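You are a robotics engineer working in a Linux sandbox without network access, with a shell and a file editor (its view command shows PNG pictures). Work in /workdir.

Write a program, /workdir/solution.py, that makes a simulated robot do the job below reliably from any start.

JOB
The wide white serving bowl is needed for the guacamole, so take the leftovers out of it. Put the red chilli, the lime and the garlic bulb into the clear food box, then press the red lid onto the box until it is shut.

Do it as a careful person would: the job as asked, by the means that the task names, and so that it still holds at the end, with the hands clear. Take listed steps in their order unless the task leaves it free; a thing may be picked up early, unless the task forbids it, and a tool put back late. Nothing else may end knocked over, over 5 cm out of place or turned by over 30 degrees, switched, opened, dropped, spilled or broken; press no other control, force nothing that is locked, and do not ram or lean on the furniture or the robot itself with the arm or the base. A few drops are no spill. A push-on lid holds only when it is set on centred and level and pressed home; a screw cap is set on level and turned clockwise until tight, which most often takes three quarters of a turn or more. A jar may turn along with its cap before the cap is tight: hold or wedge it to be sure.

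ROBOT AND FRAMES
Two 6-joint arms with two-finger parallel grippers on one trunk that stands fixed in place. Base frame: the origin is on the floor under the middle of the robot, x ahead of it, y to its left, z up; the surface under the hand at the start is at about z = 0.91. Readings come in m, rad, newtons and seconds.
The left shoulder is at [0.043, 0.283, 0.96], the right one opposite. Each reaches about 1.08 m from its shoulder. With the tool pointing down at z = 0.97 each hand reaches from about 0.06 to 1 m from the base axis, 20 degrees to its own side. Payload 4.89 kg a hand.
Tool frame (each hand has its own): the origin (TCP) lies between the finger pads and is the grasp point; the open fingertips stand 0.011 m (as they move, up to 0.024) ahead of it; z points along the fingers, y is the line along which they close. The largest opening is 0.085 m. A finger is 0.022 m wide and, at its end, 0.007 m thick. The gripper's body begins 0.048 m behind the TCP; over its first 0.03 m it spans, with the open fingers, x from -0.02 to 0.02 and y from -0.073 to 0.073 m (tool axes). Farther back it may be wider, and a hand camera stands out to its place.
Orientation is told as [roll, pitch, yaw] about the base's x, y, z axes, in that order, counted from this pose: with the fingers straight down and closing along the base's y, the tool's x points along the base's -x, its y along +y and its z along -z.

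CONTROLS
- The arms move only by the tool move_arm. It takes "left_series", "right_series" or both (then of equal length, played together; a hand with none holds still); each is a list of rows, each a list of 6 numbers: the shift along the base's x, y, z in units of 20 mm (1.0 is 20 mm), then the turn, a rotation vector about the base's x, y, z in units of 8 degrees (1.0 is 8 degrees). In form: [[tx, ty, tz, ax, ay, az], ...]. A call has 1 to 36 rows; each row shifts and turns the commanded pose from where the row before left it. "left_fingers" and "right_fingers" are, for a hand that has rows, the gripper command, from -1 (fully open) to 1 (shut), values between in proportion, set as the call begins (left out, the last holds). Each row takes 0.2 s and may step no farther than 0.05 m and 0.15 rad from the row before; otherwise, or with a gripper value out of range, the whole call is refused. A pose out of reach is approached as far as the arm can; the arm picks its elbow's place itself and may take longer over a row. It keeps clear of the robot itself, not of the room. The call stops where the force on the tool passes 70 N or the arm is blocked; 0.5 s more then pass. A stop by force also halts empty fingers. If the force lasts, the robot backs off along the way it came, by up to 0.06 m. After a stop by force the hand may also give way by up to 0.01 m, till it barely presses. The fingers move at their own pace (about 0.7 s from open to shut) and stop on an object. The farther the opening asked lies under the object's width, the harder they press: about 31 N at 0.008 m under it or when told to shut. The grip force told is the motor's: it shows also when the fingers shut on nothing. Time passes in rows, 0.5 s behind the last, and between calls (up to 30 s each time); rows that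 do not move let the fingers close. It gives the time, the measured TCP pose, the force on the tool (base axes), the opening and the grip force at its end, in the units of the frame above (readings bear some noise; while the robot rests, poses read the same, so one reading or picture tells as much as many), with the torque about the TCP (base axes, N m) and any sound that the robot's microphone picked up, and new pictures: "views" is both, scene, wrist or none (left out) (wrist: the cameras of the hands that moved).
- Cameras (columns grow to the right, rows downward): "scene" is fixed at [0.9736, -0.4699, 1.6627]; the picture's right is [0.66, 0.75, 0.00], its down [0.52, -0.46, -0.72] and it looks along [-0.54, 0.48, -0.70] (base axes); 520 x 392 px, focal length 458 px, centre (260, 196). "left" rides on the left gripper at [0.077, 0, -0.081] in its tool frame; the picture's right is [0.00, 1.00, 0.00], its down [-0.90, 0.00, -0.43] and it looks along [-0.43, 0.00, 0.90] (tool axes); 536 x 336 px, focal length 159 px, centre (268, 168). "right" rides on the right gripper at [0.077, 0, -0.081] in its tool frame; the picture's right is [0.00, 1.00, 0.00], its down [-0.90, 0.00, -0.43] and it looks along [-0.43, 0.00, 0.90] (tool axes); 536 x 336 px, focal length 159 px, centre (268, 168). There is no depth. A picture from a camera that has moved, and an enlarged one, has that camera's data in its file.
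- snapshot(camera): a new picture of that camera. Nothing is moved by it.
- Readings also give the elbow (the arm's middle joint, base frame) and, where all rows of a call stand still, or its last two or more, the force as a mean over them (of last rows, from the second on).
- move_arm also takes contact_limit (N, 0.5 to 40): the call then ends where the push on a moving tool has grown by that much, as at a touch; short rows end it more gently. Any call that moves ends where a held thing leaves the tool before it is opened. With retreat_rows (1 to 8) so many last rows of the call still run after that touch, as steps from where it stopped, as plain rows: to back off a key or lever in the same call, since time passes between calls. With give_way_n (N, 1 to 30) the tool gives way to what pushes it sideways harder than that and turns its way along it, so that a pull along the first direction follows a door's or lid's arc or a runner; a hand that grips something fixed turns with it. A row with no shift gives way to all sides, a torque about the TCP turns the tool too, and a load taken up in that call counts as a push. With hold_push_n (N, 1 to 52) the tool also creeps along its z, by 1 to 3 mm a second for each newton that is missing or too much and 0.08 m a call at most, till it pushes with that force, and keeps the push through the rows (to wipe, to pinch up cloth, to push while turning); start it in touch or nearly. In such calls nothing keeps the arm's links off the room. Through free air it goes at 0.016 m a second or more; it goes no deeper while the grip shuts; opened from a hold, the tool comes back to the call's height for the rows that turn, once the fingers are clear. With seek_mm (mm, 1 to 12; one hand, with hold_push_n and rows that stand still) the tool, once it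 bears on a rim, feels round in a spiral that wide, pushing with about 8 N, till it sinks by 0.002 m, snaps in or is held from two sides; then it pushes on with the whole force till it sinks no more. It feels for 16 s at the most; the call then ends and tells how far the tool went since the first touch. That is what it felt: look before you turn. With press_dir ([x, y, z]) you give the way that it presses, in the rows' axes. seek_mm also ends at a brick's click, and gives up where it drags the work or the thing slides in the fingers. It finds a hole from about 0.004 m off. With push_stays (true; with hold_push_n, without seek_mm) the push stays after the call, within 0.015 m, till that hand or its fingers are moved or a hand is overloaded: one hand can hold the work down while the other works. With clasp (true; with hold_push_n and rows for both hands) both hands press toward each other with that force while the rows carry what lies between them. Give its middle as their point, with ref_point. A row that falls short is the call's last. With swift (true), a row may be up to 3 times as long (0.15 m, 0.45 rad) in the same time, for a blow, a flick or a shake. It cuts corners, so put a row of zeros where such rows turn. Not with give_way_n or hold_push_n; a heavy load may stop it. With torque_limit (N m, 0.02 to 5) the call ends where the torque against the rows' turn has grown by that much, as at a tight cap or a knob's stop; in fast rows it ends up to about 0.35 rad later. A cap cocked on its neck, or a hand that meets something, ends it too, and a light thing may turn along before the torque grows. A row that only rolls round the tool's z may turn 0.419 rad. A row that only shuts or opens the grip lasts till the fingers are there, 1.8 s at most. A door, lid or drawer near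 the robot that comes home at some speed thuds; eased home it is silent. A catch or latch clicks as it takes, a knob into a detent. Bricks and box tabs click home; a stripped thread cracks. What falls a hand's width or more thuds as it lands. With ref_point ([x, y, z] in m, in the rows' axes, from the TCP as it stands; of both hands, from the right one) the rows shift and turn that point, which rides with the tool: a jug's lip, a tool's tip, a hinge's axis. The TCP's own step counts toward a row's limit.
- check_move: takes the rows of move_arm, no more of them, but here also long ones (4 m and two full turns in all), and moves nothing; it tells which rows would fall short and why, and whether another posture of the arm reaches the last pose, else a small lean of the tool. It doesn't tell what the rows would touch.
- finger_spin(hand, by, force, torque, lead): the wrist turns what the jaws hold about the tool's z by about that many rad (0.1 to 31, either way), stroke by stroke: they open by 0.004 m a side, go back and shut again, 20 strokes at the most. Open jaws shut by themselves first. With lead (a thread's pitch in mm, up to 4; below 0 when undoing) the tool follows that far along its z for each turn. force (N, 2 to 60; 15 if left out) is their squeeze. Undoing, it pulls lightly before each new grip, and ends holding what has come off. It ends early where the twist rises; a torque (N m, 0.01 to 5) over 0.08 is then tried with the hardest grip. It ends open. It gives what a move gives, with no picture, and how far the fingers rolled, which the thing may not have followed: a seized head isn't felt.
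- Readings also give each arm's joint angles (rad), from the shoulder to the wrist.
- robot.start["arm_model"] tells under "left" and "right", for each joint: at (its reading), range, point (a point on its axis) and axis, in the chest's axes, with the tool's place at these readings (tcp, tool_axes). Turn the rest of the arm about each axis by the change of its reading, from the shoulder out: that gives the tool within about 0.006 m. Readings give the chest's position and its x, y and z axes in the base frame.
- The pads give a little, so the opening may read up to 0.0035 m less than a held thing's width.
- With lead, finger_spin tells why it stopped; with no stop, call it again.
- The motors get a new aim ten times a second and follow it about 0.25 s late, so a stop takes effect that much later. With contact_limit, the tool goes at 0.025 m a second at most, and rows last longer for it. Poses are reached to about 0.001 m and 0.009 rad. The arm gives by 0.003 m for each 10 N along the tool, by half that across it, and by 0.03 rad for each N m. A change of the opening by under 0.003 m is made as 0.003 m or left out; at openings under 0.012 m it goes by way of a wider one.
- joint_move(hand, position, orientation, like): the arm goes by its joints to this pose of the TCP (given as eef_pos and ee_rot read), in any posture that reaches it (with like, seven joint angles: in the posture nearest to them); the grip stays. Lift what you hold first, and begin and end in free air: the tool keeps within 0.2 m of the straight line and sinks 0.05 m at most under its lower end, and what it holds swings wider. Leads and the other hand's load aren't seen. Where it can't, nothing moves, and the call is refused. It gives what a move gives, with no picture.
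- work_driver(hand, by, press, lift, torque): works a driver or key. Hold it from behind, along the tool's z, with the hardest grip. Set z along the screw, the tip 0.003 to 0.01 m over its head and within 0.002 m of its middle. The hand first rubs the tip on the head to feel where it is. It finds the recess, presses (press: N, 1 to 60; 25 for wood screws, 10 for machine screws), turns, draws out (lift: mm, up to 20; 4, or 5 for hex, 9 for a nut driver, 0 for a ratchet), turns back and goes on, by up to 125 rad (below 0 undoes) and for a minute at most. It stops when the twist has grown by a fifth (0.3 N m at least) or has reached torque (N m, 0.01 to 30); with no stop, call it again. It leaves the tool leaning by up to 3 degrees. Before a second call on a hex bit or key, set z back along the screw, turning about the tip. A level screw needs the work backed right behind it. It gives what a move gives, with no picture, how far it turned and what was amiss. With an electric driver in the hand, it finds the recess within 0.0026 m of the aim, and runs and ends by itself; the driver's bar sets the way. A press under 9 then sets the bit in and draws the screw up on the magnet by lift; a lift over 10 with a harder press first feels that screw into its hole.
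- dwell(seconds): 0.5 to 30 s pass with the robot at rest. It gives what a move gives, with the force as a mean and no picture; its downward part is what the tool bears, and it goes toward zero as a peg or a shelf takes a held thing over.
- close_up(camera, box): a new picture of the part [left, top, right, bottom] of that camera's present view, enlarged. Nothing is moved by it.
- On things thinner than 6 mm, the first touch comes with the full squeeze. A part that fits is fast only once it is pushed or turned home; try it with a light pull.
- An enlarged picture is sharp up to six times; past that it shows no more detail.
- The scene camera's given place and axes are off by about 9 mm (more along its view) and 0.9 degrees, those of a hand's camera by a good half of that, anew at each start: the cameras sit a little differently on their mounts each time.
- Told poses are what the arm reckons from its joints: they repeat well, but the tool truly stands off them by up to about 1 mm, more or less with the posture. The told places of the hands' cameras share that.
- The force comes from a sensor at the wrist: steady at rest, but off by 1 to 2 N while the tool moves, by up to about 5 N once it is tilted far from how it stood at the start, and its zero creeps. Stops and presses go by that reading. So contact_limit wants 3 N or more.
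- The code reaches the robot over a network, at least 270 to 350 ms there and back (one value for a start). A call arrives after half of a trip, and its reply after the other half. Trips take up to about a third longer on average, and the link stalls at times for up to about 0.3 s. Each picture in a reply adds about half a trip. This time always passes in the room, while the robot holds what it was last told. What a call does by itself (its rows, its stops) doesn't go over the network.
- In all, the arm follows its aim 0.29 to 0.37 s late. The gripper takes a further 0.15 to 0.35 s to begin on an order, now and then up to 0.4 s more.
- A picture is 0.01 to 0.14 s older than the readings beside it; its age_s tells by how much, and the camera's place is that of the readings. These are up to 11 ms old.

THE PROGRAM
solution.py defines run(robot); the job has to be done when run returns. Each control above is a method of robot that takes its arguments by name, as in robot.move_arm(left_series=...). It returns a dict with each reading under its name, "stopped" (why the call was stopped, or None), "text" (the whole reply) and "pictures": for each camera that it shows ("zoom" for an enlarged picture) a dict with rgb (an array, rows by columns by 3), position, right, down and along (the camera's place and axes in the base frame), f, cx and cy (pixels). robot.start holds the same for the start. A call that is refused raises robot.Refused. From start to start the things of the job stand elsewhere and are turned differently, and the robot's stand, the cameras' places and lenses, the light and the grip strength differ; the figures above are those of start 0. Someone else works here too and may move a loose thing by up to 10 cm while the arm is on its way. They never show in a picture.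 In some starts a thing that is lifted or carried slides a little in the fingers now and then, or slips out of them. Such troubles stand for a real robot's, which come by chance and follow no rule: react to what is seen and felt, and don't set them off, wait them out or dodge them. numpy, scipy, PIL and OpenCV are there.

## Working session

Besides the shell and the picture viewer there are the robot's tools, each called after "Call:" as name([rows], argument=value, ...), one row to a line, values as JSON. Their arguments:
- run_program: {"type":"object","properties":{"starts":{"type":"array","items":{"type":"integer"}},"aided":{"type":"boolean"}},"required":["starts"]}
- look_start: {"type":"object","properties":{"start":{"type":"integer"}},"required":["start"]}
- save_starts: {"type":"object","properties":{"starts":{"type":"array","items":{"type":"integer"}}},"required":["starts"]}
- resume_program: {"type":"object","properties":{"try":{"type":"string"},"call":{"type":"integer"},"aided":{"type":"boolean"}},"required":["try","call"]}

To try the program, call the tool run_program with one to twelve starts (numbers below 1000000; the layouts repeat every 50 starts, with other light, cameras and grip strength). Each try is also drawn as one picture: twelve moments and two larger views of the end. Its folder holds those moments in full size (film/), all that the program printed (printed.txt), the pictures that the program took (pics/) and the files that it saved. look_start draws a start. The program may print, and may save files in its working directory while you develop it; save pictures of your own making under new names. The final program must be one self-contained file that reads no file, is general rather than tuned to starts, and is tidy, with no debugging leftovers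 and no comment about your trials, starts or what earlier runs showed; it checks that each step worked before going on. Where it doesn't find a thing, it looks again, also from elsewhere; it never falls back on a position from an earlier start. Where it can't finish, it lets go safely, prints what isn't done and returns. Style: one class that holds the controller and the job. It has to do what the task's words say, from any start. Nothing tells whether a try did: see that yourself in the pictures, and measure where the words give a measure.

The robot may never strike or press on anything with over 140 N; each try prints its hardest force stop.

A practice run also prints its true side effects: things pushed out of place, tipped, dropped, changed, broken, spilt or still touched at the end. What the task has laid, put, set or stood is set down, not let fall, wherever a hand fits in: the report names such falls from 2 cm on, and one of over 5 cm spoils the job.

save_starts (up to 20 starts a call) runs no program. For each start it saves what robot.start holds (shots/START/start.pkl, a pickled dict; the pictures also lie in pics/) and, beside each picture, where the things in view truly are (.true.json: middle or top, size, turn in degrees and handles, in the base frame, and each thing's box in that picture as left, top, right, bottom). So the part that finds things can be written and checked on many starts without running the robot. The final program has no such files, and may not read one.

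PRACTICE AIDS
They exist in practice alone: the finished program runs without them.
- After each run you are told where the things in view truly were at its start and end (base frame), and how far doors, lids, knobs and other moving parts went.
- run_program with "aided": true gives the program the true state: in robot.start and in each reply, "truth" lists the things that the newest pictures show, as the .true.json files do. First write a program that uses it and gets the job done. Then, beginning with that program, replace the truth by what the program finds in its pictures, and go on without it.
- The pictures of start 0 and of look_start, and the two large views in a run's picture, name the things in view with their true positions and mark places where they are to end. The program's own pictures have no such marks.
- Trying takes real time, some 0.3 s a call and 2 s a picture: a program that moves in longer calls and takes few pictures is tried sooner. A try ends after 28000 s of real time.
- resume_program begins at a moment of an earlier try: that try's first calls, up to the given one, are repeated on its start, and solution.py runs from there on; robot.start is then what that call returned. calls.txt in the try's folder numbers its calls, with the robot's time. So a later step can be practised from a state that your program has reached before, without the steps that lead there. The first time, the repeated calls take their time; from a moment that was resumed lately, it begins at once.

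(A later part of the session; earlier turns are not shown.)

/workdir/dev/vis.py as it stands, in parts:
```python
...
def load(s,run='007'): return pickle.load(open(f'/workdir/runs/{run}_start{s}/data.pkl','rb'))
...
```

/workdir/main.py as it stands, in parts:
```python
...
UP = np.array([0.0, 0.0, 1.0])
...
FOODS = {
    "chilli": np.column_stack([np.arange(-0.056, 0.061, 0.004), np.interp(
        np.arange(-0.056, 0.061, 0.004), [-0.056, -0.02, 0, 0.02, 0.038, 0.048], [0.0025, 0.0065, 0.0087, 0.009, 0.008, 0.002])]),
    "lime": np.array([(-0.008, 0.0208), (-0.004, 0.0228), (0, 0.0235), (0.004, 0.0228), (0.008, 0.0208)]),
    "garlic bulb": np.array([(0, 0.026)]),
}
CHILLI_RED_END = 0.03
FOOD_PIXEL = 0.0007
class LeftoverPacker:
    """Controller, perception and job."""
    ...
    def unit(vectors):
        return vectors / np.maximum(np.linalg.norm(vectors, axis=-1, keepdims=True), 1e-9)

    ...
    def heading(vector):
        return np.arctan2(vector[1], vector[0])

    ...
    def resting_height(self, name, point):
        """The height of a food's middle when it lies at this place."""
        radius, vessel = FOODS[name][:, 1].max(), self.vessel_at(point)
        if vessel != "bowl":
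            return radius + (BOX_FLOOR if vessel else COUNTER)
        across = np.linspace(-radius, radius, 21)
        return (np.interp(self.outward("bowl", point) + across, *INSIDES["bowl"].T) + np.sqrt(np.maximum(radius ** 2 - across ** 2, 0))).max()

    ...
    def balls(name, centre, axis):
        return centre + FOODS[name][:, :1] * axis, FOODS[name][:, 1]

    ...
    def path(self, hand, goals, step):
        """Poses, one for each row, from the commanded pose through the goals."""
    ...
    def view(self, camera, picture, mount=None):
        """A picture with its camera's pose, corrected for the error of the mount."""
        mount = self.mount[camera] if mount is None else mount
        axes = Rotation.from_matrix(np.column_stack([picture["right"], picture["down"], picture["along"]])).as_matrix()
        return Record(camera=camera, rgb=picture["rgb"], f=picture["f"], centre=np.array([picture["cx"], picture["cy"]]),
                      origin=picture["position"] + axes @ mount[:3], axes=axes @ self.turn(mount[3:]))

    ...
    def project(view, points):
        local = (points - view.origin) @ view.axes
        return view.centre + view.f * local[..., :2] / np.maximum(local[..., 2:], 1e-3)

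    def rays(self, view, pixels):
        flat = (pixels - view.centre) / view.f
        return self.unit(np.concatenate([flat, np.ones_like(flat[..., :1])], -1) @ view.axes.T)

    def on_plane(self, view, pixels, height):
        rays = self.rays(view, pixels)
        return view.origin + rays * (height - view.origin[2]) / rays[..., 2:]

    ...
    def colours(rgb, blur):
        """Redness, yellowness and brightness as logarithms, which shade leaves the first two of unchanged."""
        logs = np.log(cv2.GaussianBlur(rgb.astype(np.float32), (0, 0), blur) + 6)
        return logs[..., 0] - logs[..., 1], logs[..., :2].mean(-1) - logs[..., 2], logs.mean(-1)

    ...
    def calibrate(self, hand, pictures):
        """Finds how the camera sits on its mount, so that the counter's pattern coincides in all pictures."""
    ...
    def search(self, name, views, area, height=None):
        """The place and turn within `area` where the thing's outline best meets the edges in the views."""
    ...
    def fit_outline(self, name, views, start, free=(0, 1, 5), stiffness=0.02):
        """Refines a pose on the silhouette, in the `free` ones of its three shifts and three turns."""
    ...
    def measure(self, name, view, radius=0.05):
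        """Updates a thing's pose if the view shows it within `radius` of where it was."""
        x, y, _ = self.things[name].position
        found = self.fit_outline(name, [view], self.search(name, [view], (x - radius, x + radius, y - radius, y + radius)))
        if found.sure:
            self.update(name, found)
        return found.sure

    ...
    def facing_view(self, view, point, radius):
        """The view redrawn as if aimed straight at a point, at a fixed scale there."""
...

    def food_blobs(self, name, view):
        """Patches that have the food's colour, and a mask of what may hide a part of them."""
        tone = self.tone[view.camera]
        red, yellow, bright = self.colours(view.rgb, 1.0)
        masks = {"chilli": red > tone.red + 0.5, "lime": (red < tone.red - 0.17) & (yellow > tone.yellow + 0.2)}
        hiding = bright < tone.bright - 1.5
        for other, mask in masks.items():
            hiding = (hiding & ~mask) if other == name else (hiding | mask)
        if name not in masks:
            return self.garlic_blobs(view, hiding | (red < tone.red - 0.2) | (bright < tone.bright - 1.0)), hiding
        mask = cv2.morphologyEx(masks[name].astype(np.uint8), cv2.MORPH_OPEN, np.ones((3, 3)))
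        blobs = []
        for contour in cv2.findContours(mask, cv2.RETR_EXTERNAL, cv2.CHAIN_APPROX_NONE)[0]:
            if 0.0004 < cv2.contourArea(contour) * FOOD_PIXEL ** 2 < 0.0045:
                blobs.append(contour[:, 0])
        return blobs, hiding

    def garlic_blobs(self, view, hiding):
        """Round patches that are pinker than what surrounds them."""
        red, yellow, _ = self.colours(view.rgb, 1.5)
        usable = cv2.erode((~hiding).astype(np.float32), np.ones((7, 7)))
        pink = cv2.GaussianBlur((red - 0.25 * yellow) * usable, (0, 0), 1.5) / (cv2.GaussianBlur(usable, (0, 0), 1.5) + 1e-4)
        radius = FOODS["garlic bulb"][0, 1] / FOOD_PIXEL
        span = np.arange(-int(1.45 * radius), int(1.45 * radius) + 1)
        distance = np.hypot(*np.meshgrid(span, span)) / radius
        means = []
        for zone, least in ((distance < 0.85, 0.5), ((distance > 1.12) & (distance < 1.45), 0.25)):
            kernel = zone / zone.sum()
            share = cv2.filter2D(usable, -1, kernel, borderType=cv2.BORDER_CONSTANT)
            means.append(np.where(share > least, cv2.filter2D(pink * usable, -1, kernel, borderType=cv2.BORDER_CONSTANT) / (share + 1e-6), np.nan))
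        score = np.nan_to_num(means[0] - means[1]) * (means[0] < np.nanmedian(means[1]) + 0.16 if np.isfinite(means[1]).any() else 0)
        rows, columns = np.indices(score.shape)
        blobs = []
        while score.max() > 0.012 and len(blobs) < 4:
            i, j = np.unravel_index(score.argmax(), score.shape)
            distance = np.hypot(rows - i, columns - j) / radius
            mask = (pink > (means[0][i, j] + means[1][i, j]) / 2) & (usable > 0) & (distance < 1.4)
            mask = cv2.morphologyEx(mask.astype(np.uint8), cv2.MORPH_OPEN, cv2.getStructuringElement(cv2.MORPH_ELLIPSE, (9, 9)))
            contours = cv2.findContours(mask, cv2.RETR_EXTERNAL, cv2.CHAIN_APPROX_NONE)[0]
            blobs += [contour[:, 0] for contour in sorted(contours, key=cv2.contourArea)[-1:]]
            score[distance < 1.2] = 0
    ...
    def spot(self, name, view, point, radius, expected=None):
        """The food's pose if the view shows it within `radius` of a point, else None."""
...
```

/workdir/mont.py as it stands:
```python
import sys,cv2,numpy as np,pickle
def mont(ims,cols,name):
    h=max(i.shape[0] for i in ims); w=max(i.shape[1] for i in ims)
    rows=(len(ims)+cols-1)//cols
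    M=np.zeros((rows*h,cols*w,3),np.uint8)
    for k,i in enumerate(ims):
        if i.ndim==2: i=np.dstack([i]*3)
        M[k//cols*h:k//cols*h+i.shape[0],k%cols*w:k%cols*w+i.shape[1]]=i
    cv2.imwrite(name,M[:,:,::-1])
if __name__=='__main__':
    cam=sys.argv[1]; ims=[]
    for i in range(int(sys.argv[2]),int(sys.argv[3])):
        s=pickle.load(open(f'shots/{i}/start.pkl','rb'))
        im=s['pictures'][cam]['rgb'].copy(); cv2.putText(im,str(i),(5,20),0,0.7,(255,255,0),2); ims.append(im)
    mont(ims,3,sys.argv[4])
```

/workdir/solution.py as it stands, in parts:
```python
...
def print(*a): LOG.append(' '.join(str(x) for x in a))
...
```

View /workdir/start0/pics/000_scene.png

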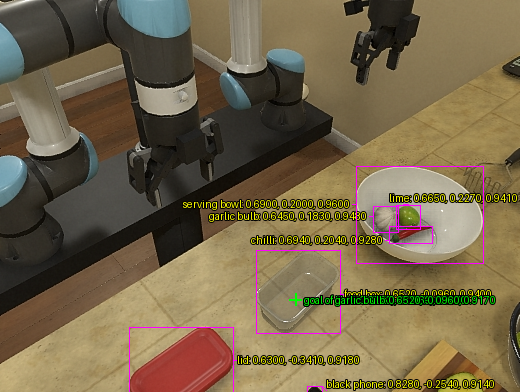

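```bash
cd /workdir && cat > dev/t6.py <<'EOF'
from vis import *
import importlib.util, sys
sp=importlib.util.spec_from_file_location('main','/workdir/main.py'); m=importlib.util.module_from_spec(sp); sp.loader.exec_module(m)
from types import SimpleNamespace as Record
np.set_printoptions(suppress=True,linewidth=200)
import os
cache={}
if os.path.exists('P.pkl'): cache=pickle.load(open('P.pkl','rb'))
def packer(s):
  D=load(s); st=pickle.load(open(f'/workdir/shots/{s}/start.pkl','rb')); P=m.LeftoverPacker(Record(start=st))
  if s not in cache:
    ok=[P.calibrate(h,[D[f'{k}_{h}'] for k in ['start','cal0','cal1','cal2']]) for h in m.SIDE]
    vs=[P.view(h,D[f'{k}_{h}']) for k in ['start','cal0','cal1','cal2'] for h in m.SIDE]
    for n in ('box','bowl','lid'):
      f=P.search(n,vs,m.WORK_AREA); P.things[n]=P.fit_outline(n,vs,f)
    cache[s]=(P.mount,P.tone,P.things); pickle.dump(cache,open('P.pkl','wb'))
  P.mount,P.tone,P.things=cache[s]
  return P,D
def draw(P,v,n,f,im,col=(0,255,255)):
  c,r=P.balls(n,f.centre,f.axis)
  u=P.project(v,c); rr=r/np.linalg.norm(c-v.origin,axis=1)*v.f
  mk=np.zeros(im.shape[:2],np.uint8)
  for a,b in zip(u,rr): cv2.circle(mk,tuple(((a-0.5)*16).astype(int)),int(b*16),1,-1,shift=4)
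  cv2.drawContours(im,cv2.findContours(mk,cv2.RETR_EXTERNAL,cv2.CHAIN_APPROX_NONE)[0],-1,col,1)
if __name__=='__main__':
  ims=[]
  for s in S:
    P,D=packer(s); T=D['box1']['truth']; o=f'{s} '
    for k in ('bowl0z','bowl1z'):
      v=P.view('left',D[k]); 
      for nm in ('bowl',): P.measure(nm,v)
      c=np.r_[P.things['bowl'].position[:2],0.935]
      fv=P.facing_view(v,c+(-0.02,0,0),0.075); im=fv.rgb.copy()
      for n in m.FOODS:
        f=P.spot(n,v,c,0.1)
        for b in P.food_blobs(n,fv)[0]: im[b[:,1],b[:,0]]=(255,0,255)
        if f is not None: draw(P,fv,n,f,im)
        o+=f' {n[0]} None' if f is None else f' {n[0]} {np.round((f.centre-T[n]["centre"])*1000).astype(int)} {np.degrees(P.heading(f.axis)):.0f} {f.share:.2f}'
      ims.append(im)
    print(o)
  ims=[cv2.resize(i,None,fx=1.2,fy=1.2) for i in ims]
  cv2.imwrite('/workdir/v/a.png',np.vstack([np.hstack(ims[i:i+6]) for i in range(0,24,6)])[...,::-1])
EOF
cd dev && time python3 t6.py
```

```text
0  c [-2  1 -1] -107 1.00 l [ 4 -3 -1] -33 0.71 g [-7  0  5] -40 0.63 c [-2 -1 -1] -108 1.00 l [ 3 -5 -1] -47 0.87 g None
1  c [-1  1 -1] -107 1.00 l [ 5 -3 -1] -31 0.73 g [-7 -2  1] -42 0.74 c [ 3 18 -1] 81 0.99 l [ 4 -5 -1] -42 0.80 g [-7  2  0] -42 0.70
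2  c [-1  1 -2] -109 0.97 l [ 5 -3 -1] -31 0.74 g None c [-2 -1 -2] -109 0.93 l [ 4 -4 -1] 141 0.74 g None
3  c [-1  2 -1] -108 0.93 l [ 2 -6 -1] -51 0.69 g [-9 -2  1] -64 0.63 c [-2 -1 -2] -109 1.00 l [ 4 -4 -1] -37 0.81 g [-8  1 -1] -35 0.64
7  c [-2  2 -1] -107 1.00 l [ 4 -3 -1] -33 0.77 g [-8 -1  5] -77 0.67 c [ 3 20 -1] 81 0.99 l [ 3 -3 -1] -42 0.84 g [-7  3  2] -35 0.64
8  c [ 2 15 -1] 80 0.96 l [ 5 -4 -1] -36 0.71 g [-8 -2  2] -70 0.63 c [ 3 19 -1] 81 0.99 l [ 4 -5 -1] 140 0.79 g [-7  1 -1] -34 0.70
9  c [-1  1 -2] -109 0.99 l [ 5 -3 -1] -34 0.73 g [-8 -1  3] -71 0.64 c [-1 -2 -2] -108 1.00 l [ 5 -4 -1] -40 0.74 g [-6  1  0] -34 0.63
10  c [-1  1 -2] -109 1.00 l [ 3 -5 -1] -52 0.76 g [-8 -2  0] -41 0.66 c [-2 -2 -2] -109 1.00 l [ 4 -4 -1] -40 0.77 g [-7  1 -1] -33 0.63
13  c [-1  2 -1] -107 1.00 l [ 5 -3 -1] -35 0.69 g [-8 -2  1] -64 0.63 c [-2 -2 -2] -109 1.00 l [ 4 -5 -1] -41 0.73 g [-6  1 -1] -31 0.64
21  c [ 0  2 -2] -107 0.94 l [ 5 -3 -1] -34 0.74 g [-7 -1  1] -44 0.70 c [ 3 19 -1] 80 0.99 l [ 5 -4 -1] -37 0.81 g [-7  1 -1] -42 0.70
35  c [-1  2 -1] -107 1.00 l [ 4 -2 -1] -35 0.77 g [-8  0  1] -48 0.63 c [-2 -2 -2] -108 1.00 l [ 3 -4 -1] -41 0.91 g None
40  c [-1 -1 -2] -109 0.99 l [ 5 -4 -1] -33 0.76 g None c [-2 -3 -2] -108 1.00 l [ 4 -5 -1] -35 0.79 g None
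real	1m12.985s
user	1m18.225s
sys	0m1.644s
```

View /workdir/v/a.png

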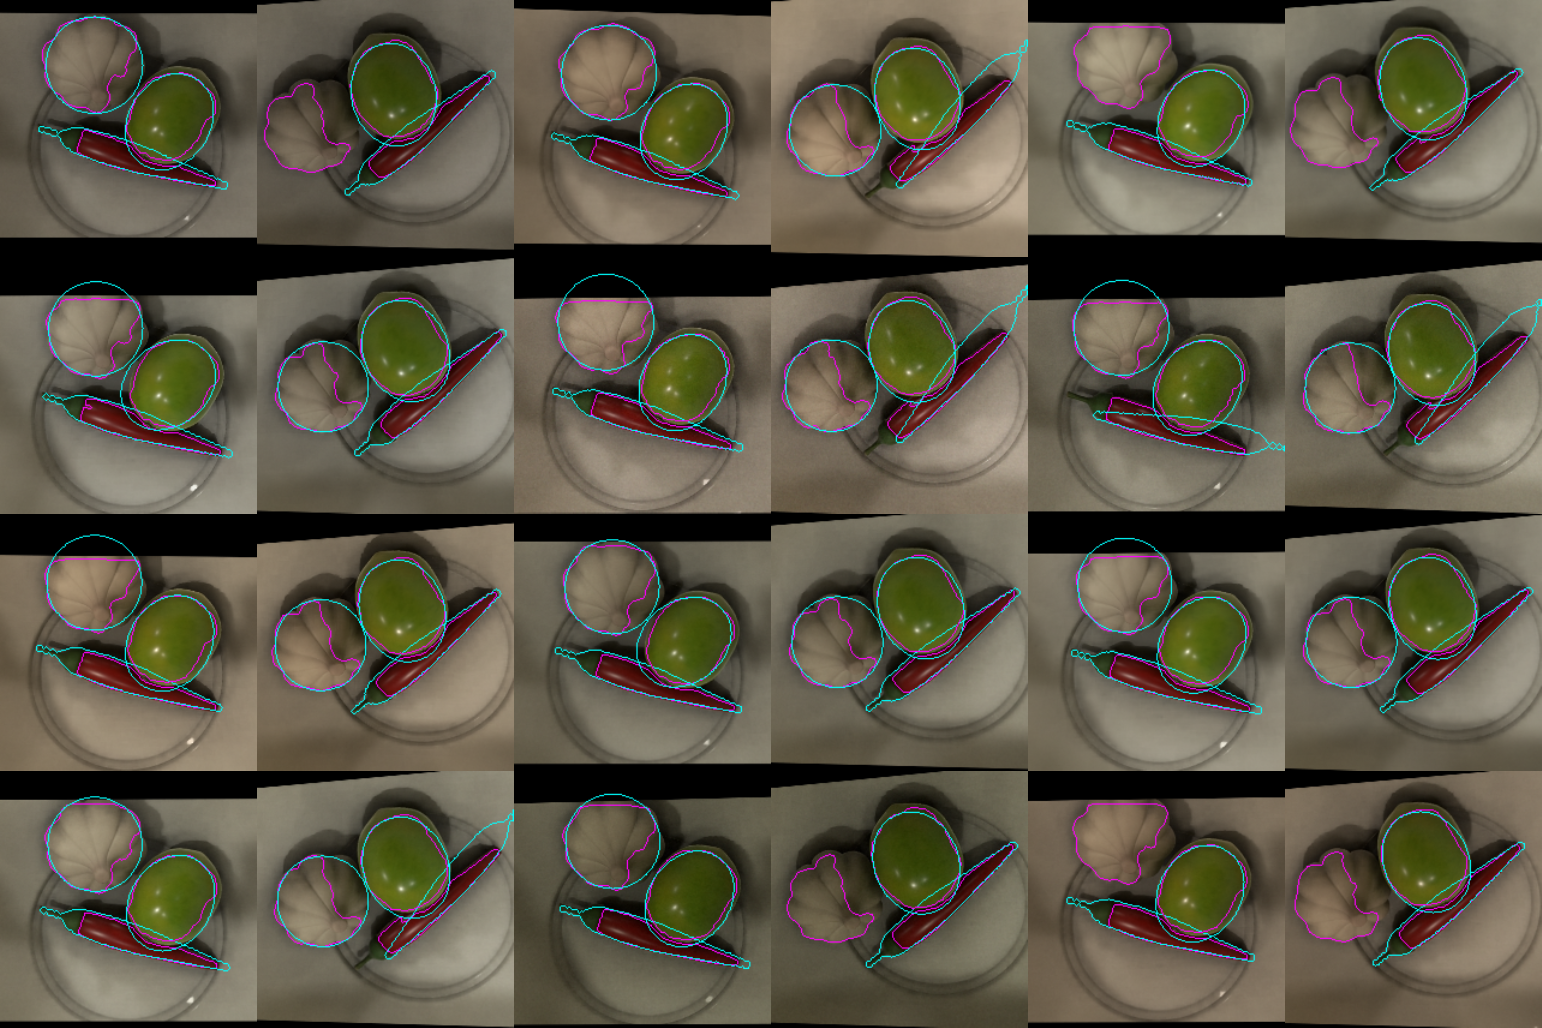

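```bash
cd /workdir/dev && cat > t7.py <<'EOF'
from t6 import *
ims=[]
for s in (0,13):
  P,D=packer(s); T=D['box1']['truth']
  for k in ('bowl0z','bowl1z'):
    v=P.view('left',D[k]); 
    c=np.array(T['lime']['centre'])
    m.FOOD_PIXEL=0.00022
    fv=P.facing_view(v,c,0.055); im=np.clip(fv.rgb*1.6,0,255).astype(np.uint8)
    u=P.project(fv,c); cv2.circle(im,tuple(u.astype(int)),3,(255,0,0),-1)
    ims.append(im)
  print(T['lime'],T['garlic bulb'],T['chilli'])
cv2.imwrite('/workdir/v/a.png',np.vstack([np.hstack(ims[i:i+2]) for i in range(0,4,2)])[...,::-1])
EOF
python3 t7.py
```

```text
{'name': 'lime', 'centre': [0.665, 0.227, 0.941], 'size': [0.059, 0.048, 0.046], 'yaw': -34.0, 'tilt': 0, 'foot_top_z': [0.918, 0.964]} {'name': 'garlic bulb', 'centre': [0.645, 0.183, 0.948], 'size': [0.056, 0.056, 0.051], 'yaw': -41.0, 'tilt': 41, 'foot_top_z': [0.903, 0.994]} {'name': 'chilli', 'centre': [0.694, 0.204, 0.928], 'size': [0.123, 0.018, 0.02], 'yaw': -108.0, 'tilt': 13, 'foot_top_z': [0.915, 0.941]}
{'name': 'lime', 'centre': [0.615, 0.277, 0.941], 'size': [0.059, 0.048, 0.046], 'yaw': -34.0, 'tilt': 0, 'foot_top_z': [0.918, 0.964]} {'name': 'garlic bulb', 'centre': [0.595, 0.233, 0.948], 'size': [0.056, 0.056, 0.051], 'yaw': -41.0, 'tilt': 41, 'foot_top_z': [0.903, 0.994]} {'name': 'chilli', 'centre': [0.644, 0.254, 0.928], 'size': [0.123, 0.018, 0.02], 'yaw': -108.0, 'tilt': 13, 'foot_top_z': [0.915, 0.941]}
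```

View /workdir/v/a.png

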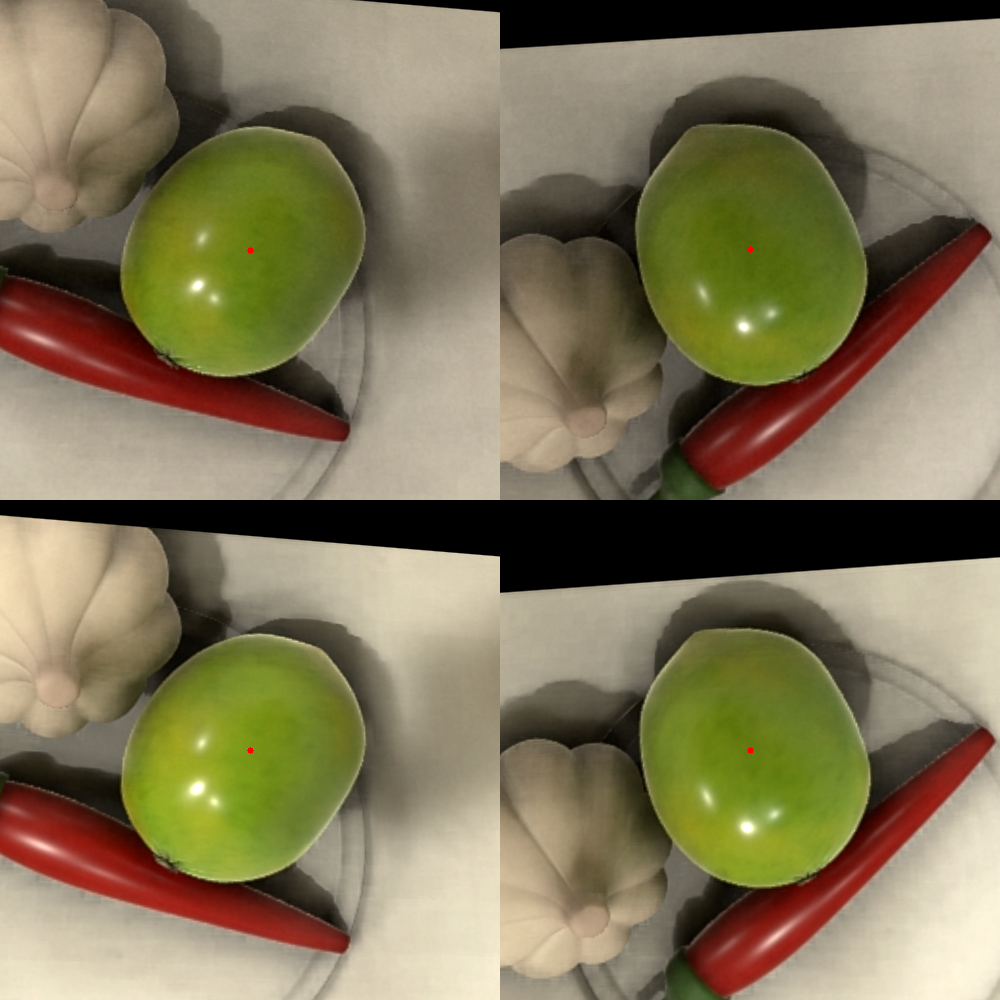

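```bash
cd /workdir/dev && cat > t7.py <<'EOF'
from t6 import *
ims=[]
for s in (0,13,40,2):
  P,D=packer(s); T=D['box1']['truth']
  for k in ('bowl1z',):
    v=P.view('left',D[k]); 
    c=np.array(T['lime']['centre'])+(0.0,-0.02,0)
    fv=P.facing_view(v,c,0.08); 
    red,yellow,bright=P.colours(fv.rgb,1.0); t=P.tone['left']
    r=red-t.red; y=yellow-t.yellow
    g=0.5*y-0.75*r
    row=[fv.rgb]
    for a,lo,hi in ((r,-0.5,0.3),(y,-0.4,0.6),(g,-0.3,0.5),(bright-t.bright,-2,0.5)):
      row.append(cv2.applyColorMap(np.clip((a-lo)/(hi-lo)*255,0,255).astype(np.uint8)//32*32,cv2.COLORMAP_TURBO)[...,::-1])
    ims.append(np.hstack(row))
cv2.imwrite('/workdir/v/a.png',cv2.resize(np.vstack(ims),None,fx=1.2,fy=1.2)[...,::-1])
EOF
python3 t7.py
```

```text
(no output)
```

View /workdir/v/a.png

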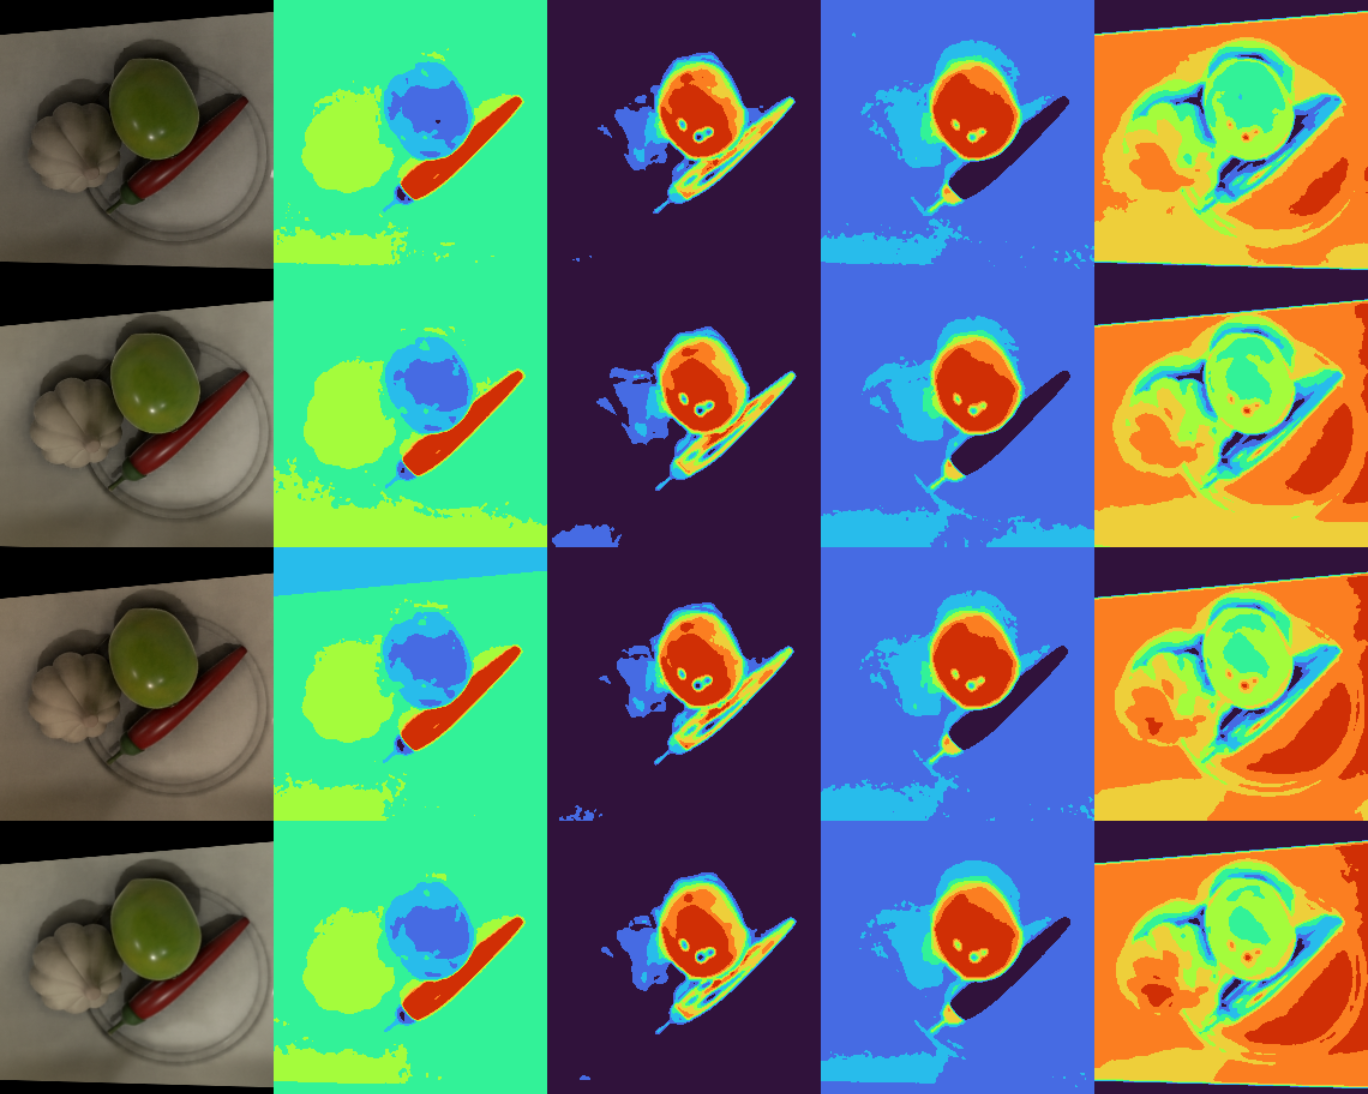

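```bash
cd /workdir && cat > dev/t8.py <<'EOF'
import json,glob,numpy as np,pickle
rows=[]
for s in range(50):
    T={}
    for f in glob.glob(f'/workdir/shots/{s}/pics/*.true.json'):
        d=json.load(open(f)); d=d['things'] if isinstance(d,dict) and 'things' in d else d
        for t in d: T[t['name']]=t
    st=pickle.load(open(f'/workdir/shots/{s}/start.pkl','rb'))
    B={h:(np.array(st['chest position'])+st['arm_model'][h]['point'][0])[:2] for h in ('left','right')}
    g=lambda n:np.array(T[n].get('centre',T[n].get('middle')))[:2] if n in T else np.full(2,np.nan)
    d=lambda h,n:np.linalg.norm(g(n)-B[h])
    rows.append((s,d('left','chilli'),d('left','food box'),d('right','chilli'),d('right','food box'),d('right','lid'),d('left','lid')))
for r in rows:
    food=min(max(r[1],r[2]),max(r[3],r[4])); lid=min(max(r[4],r[5]),max(r[2],r[6]))
    if not(food<0.84 and lid<0.84): print(r[0],np.round(r[1:],2),round(food,2),round(lid,2))
print(st['arm_model']['left']['point'],st['arm_model']['left']['axis'],st['arm_model']['left']['tcp'],st['arm_model']['left']['at'],st['arm_model']['left']['range'])
EOF
python3 dev/t8.py
```

```text
1 [0.69 0.84 0.86 0.71 0.57 0.96] 0.84 0.71
3 [0.7  0.88 0.96 0.87 0.58 0.78] 0.88 0.87
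5 [0.69 0.86 0.86 0.74 0.54 0.85] 0.86 0.74
7 [0.69 0.88 0.86 0.74 0.57 0.99] 0.86 0.74
15 [0.69 0.85 0.86 0.77 0.44 0.79] 0.85 0.77
21 [0.73 0.92 0.89 0.8  0.61 0.9 ] 0.89 0.8
36 [0.67 0.88 0.89 0.71 0.57 0.98] 0.88 0.71
45 [0.69 0.88 0.86 0.78  nan  nan] 0.86 0.78
[[0.06, 0.42, 0.0], [0.0119, 0.2906, 0.0], [0.0119, 0.2906, 0.0], [0.0422, 0.4191, 0.4247], [0.4066, 0.2837, 0.4756], [0.3623, 0.1647, 0.4756], [0.4561, 0.1296, 0.3758]] [[0.0, 0.0, -1.0], [0.3484, 0.9373, 0.0], [0.0, 0.0, 0.0], [0.3484, 0.9373, 0.0], [-0.3484, -0.9373, 0.0], [0.9373, -0.3484, 0.0013], [-0.0006, 0.0024, 1.0]] [0.4562, 0.1292, 0.2337] [0.35587, -0.0384, 0.0, 1.47899, 1.44182, 1.5687, 0.35605] [[-2.96706, 2.96706], [-1.65806, 1.95477], [0.0, 0.0], [0.03491, 2.86234], [-1.15192, 4.76475], [-2.96706, 2.96706], [-3.05433, 3.05433]]
```

```bash
cd /workdir && python3 - <<'EOF'
s=open('main.py').read()
a=s.index('    def food_blobs(self, name, view):')
s=s[:a]+'''    def food_blobs(self, name, view):
        """Outlines of the patches that have the food's colour, and a mask of what may hide a part of them."""
        tone = self.tone[view.camera]
        red, yellow, bright = (layer - level for layer, level in zip(self.colours(view.rgb, 1.0), (tone.red, tone.yellow, tone.bright)))
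        masks = {"chilli": red > 0.5, "lime": (red < -0.1) & (0.5 * yellow - 0.75 * red > 0.08)}
        hiding = bright < -1.5
        for other, mask in masks.items():
            hiding = (hiding & ~mask) if other == name else (hiding | mask)
        if name not in masks:
            hiding |= (red < -0.2) | (bright < -1.2)
            return self.round_patches(red, hiding) + self.round_patches(-yellow / 4, hiding), hiding
        mask = cv2.morphologyEx(masks[name].astype(np.uint8), cv2.MORPH_OPEN, self.disc(3 if name == "chilli" else 21))
        contours = cv2.findContours(mask, cv2.RETR_EXTERNAL, cv2.CHAIN_APPROX_NONE)[0]
        return [contour[:, 0] for contour in contours if 0.0004 < cv2.contourArea(contour) * FOOD_PIXEL ** 2 < 0.0045], hiding

    @staticmethod
    def disc(size):
        return cv2.getStructuringElement(cv2.MORPH_ELLIPSE, (size, size))

    def round_patches(self, layer, hiding):
        """Outlines of the patches of the garlic's size in which a layer is higher than round about."""
        usable = cv2.erode((~hiding).astype(np.float32), self.disc(5))
        layer = cv2.GaussianBlur(layer * usable, (0, 0), 2) / (cv2.GaussianBlur(usable, (0, 0), 2) + 1e-4)
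        radius = FOODS["garlic bulb"][0, 1] / FOOD_PIXEL
        span = np.arange(-int(1.45 * radius), int(1.45 * radius) + 1)
        distance = np.hypot(*np.meshgrid(span, span)) / radius
        means = []
        for zone, least in ((distance < 0.85, 0.5), ((distance > 1.12) & (distance < 1.45), 0.25)):
            share, total = (cv2.filter2D(image, -1, zone / zone.sum(), borderType=cv2.BORDER_CONSTANT) for image in (usable, layer * usable))
            means.append(np.where(share > least, total / (share + 1e-6), np.nan))
        score = np.nan_to_num(means[0] - means[1])
        rows, columns = np.indices(score.shape)
        outlines = []
        while score.max() > 0.012 and len(outlines) < 3:
            i, j = np.unravel_index(score.argmax(), score.shape)
            distance = np.hypot(rows - i, columns - j) / radius
            mask = (layer > (means[0][i, j] + means[1][i, j]) / 2) & (usable > 0) & (distance < 1.4)
            contours = cv2.findContours(cv2.morphologyEx(mask.astype(np.uint8), cv2.MORPH_OPEN, self.disc(15)), cv2.RETR_EXTERNAL, cv2.CHAIN_APPROX_NONE)[0]
            outlines += [contour[:, 0] for contour in sorted(contours, key=cv2.contourArea)[-1:]]
            score[distance < 1.2] = 0
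        return outlines

    def fit_food(self, name, origin, rays, free, start, held):
        """Fits the food's balls to rays along its outline, of which the `free` ones graze it and the others may hit it.

        The food is taken to rest on what is under it or, if it is held, to be near `start`.
        """
        chain = FOODS[name][FOODS[name][:, 0] <= CHILLI_RED_END]

        def placed(values):
            return values[:3], self.unit(start.axis + values[3] * self.unit(np.cross(UP, start.axis)) + values[4] * UP)

        def gaps(values):
            centre, axis = placed(values)
            distances = (np.linalg.norm(np.cross(centre + chain[:, :1] * axis - origin, rays[:, None]), axis=-1) - chain[:, 1]).min(1)
            return np.where(free, distances, np.maximum(distances, 0))

        def misfit(values):
            centre, axis = placed(values)
            if held:
                prior = [*(0.6 * (centre - start.centre)), *(0.01 * (axis - start.axis))]
            else:
                prior = [centre[2] - self.resting_height(name, centre), 0.015 * axis[2], 1e-4 * values[3]]
            distances = gaps(values)
            return np.append(np.sign(distances) * 0.0015 * np.sqrt(np.log1p((distances / 0.0015) ** 2)), 1.2 * np.array(prior))

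        values = least_squares(misfit, np.append(start.centre, [0, 0]), x_scale=[0.01, 0.01, 0.01, 0.3, 0.3], max_nfev=40).x
        centre, axis = placed(values)
        return Record(centre=centre, axis=axis, error=np.minimum(abs(gaps(values)), 0.005).sum() / free.sum())

    def spot(self, name, view, point, radius, held=None):
        """The food's pose if the view shows it within `radius` of a point, else None."""
        view = self.facing_view(view, point, radius + FOODS[name][-1].sum() + 0.02)
        outlines, hiding = self.food_blobs(name, view)
        hiding = cv2.dilate(hiding.astype(np.uint8), self.disc(11)) > 0
        found = []
        for outline in outlines:
            pixels = outline[np.linspace(0, len(outline) - 1, 90).astype(int)]
            free = ~hiding[pixels[:, 1], pixels[:, 0]]
            if free.mean() < max(0.3, 70 / len(outline)):
                continue
            flat = self.on_plane(view, pixels + 0.5, point[2])
            flat = self.on_plane(view, pixels + 0.5, self.resting_height(name, flat.mean(0)))
            axis = np.linalg.svd(flat - flat.mean(0), full_matrices=False)[2][0]
            starts = [Record(centre=flat.mean(0) + 0.01 * way * axis, axis=way * axis) for way in ((1, -1) if name == "chilli" else (0.1,))]
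            for start in starts if held is None else [held]:
                found.append(self.fit_food(name, view.origin, self.rays(view, pixels + 0.5), free, start, held is not None))
        found = [food for food in found if food.error < 0.0024 and np.linalg.norm((food.centre - point)[:2]) < radius
                 and (held is not None or -0.008 < food.centre[2] - self.resting_height(name, food.centre) < 0.05)]
        return min(found, key=lambda food: food.error, default=None)
'''
s=s.replace('''starts = [Record(centre=flat.mean(0) + 0.01 * way * axis, axis=way * axis) for way in ((1, -1) if name == "chilli" else (0.1,))]''','''starts = [Record(centre=flat.mean(0) + 0.008 * way, axis=way) for way in (axis, -axis)]''')
s=s.replace('"lime": np.array([(-0.008, 0.0208), (-0.004, 0.0228), (0, 0.0235), (0.004, 0.0228), (0.008, 0.0208)])','"lime": np.array([(-0.008, 0.0208), (-0.004, 0.0232), (0, 0.024), (0.004, 0.0232), (0.008, 0.0208)])')
open('main.py','w').write(s)
EOF
cd dev && sed -i 's/{f.share:.2f}/{f.error*1000:.1f}/' t6.py && time python3 t6.py
```

```text
0  c [-3 -2 -1] -108 0.2 l [ 2 -2  0] 145 0.7 g [-8  0  5] -68 1.5 c [-2 -1 -1] -108 0.3 l None g [-8  6  5] -92 1.6
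1  c [-2 -2 -1] -108 0.3 l [ 2 -2  0] -34 0.6 g [-7 -1  1] -63 1.1 c [-2 -1 -1] -108 0.9 l [ 2 -1  0] 147 2.2 g [-7  2  0] -88 1.6
2  c [-2 -2 -1] -109 0.4 l [ 3 -2  0] 145 0.6 g [-8  0  9] 103 1.3 c [-3 -4 -1] -109 0.6 l [1 0 1] -24 2.2 g [48  1 -5] -100 1.9
3  c [-3 -4 -1] -109 0.6 l [ 2 -2  0] -34 0.8 g [-9 -1  2] 103 1.0 c [-2 -2 -1] -109 0.4 l [ 1 -1  0] 148 1.9 g [-8  2 -1] 93 1.5
7  c [-3 -1 -1] -108 0.3 l [ 2 -1  0] -36 0.6 g [-8  0  5] 92 1.0 c [-2  0 -1] -108 0.7 l [ 1 -1  1] -37 1.5 g [-7  3  1] 84 1.6
8  c [-2 -2 -1] -108 0.3 l [ 3 -3  0] -35 0.5 g [-8 -2  2] 102 0.9 c [-1 -2 -1] -108 0.7 l [ 2 -2  0] -34 1.8 g [-7  1 -1] 85 1.7
9  c [-2 -2 -1] -108 0.3 l [ 3 -2  0] -35 0.6 g [-8  0  4] 97 1.1 c [-1 -2 -1] -109 0.4 l [ 1 -1  1] -21 2.2 g [-7  3  1] 95 1.6
10  c [-2 -2 -1] -108 0.3 l [ 3 -2  0] 145 0.7 g [44 -5 -5] -121 0.9 c [-2 -2 -1] -109 0.5 l [ 1 -1  1] 158 2.1 g [47  4 -5] -110 1.3
13  c [-2 -2 -1] -108 0.2 l [ 3 -2  0] 146 0.8 g [45 -4 -5] 61 0.8 c [-2 -2 -1] -109 0.4 l [ 1 -1  1] -24 2.1 g [-7  3  0] 88 1.5
21  c [-2 -2 -1] -108 0.3 l [ 3 -2  0] 144 0.7 g [-8 -1  1] 112 1.0 c [-1  0 -1] -108 0.7 l [ 2 -1  0] -37 1.9 g [-7  2 -1] 88 1.4
35  c [-2  0 -1] -108 0.3 l [ 2 -1  0] 145 0.7 g [-9  1  3] -73 0.9 c [-2 -1 -1] -109 0.4 l [ 1 -1  1] -30 2.1 g [-8  4  1] 85 1.6
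40  c [-2 -3 -1] -108 0.2 l [ 3 -3  0] 146 0.7 g [-8 -1  6] -79 1.1 c [-2 -3 -1] -109 0.4 l [ 0 -3  1] -21 2.1 g [-7  3  3] -85 1.5
real	0m16.800s
user	0m15.819s
sys	0m0.550s
```

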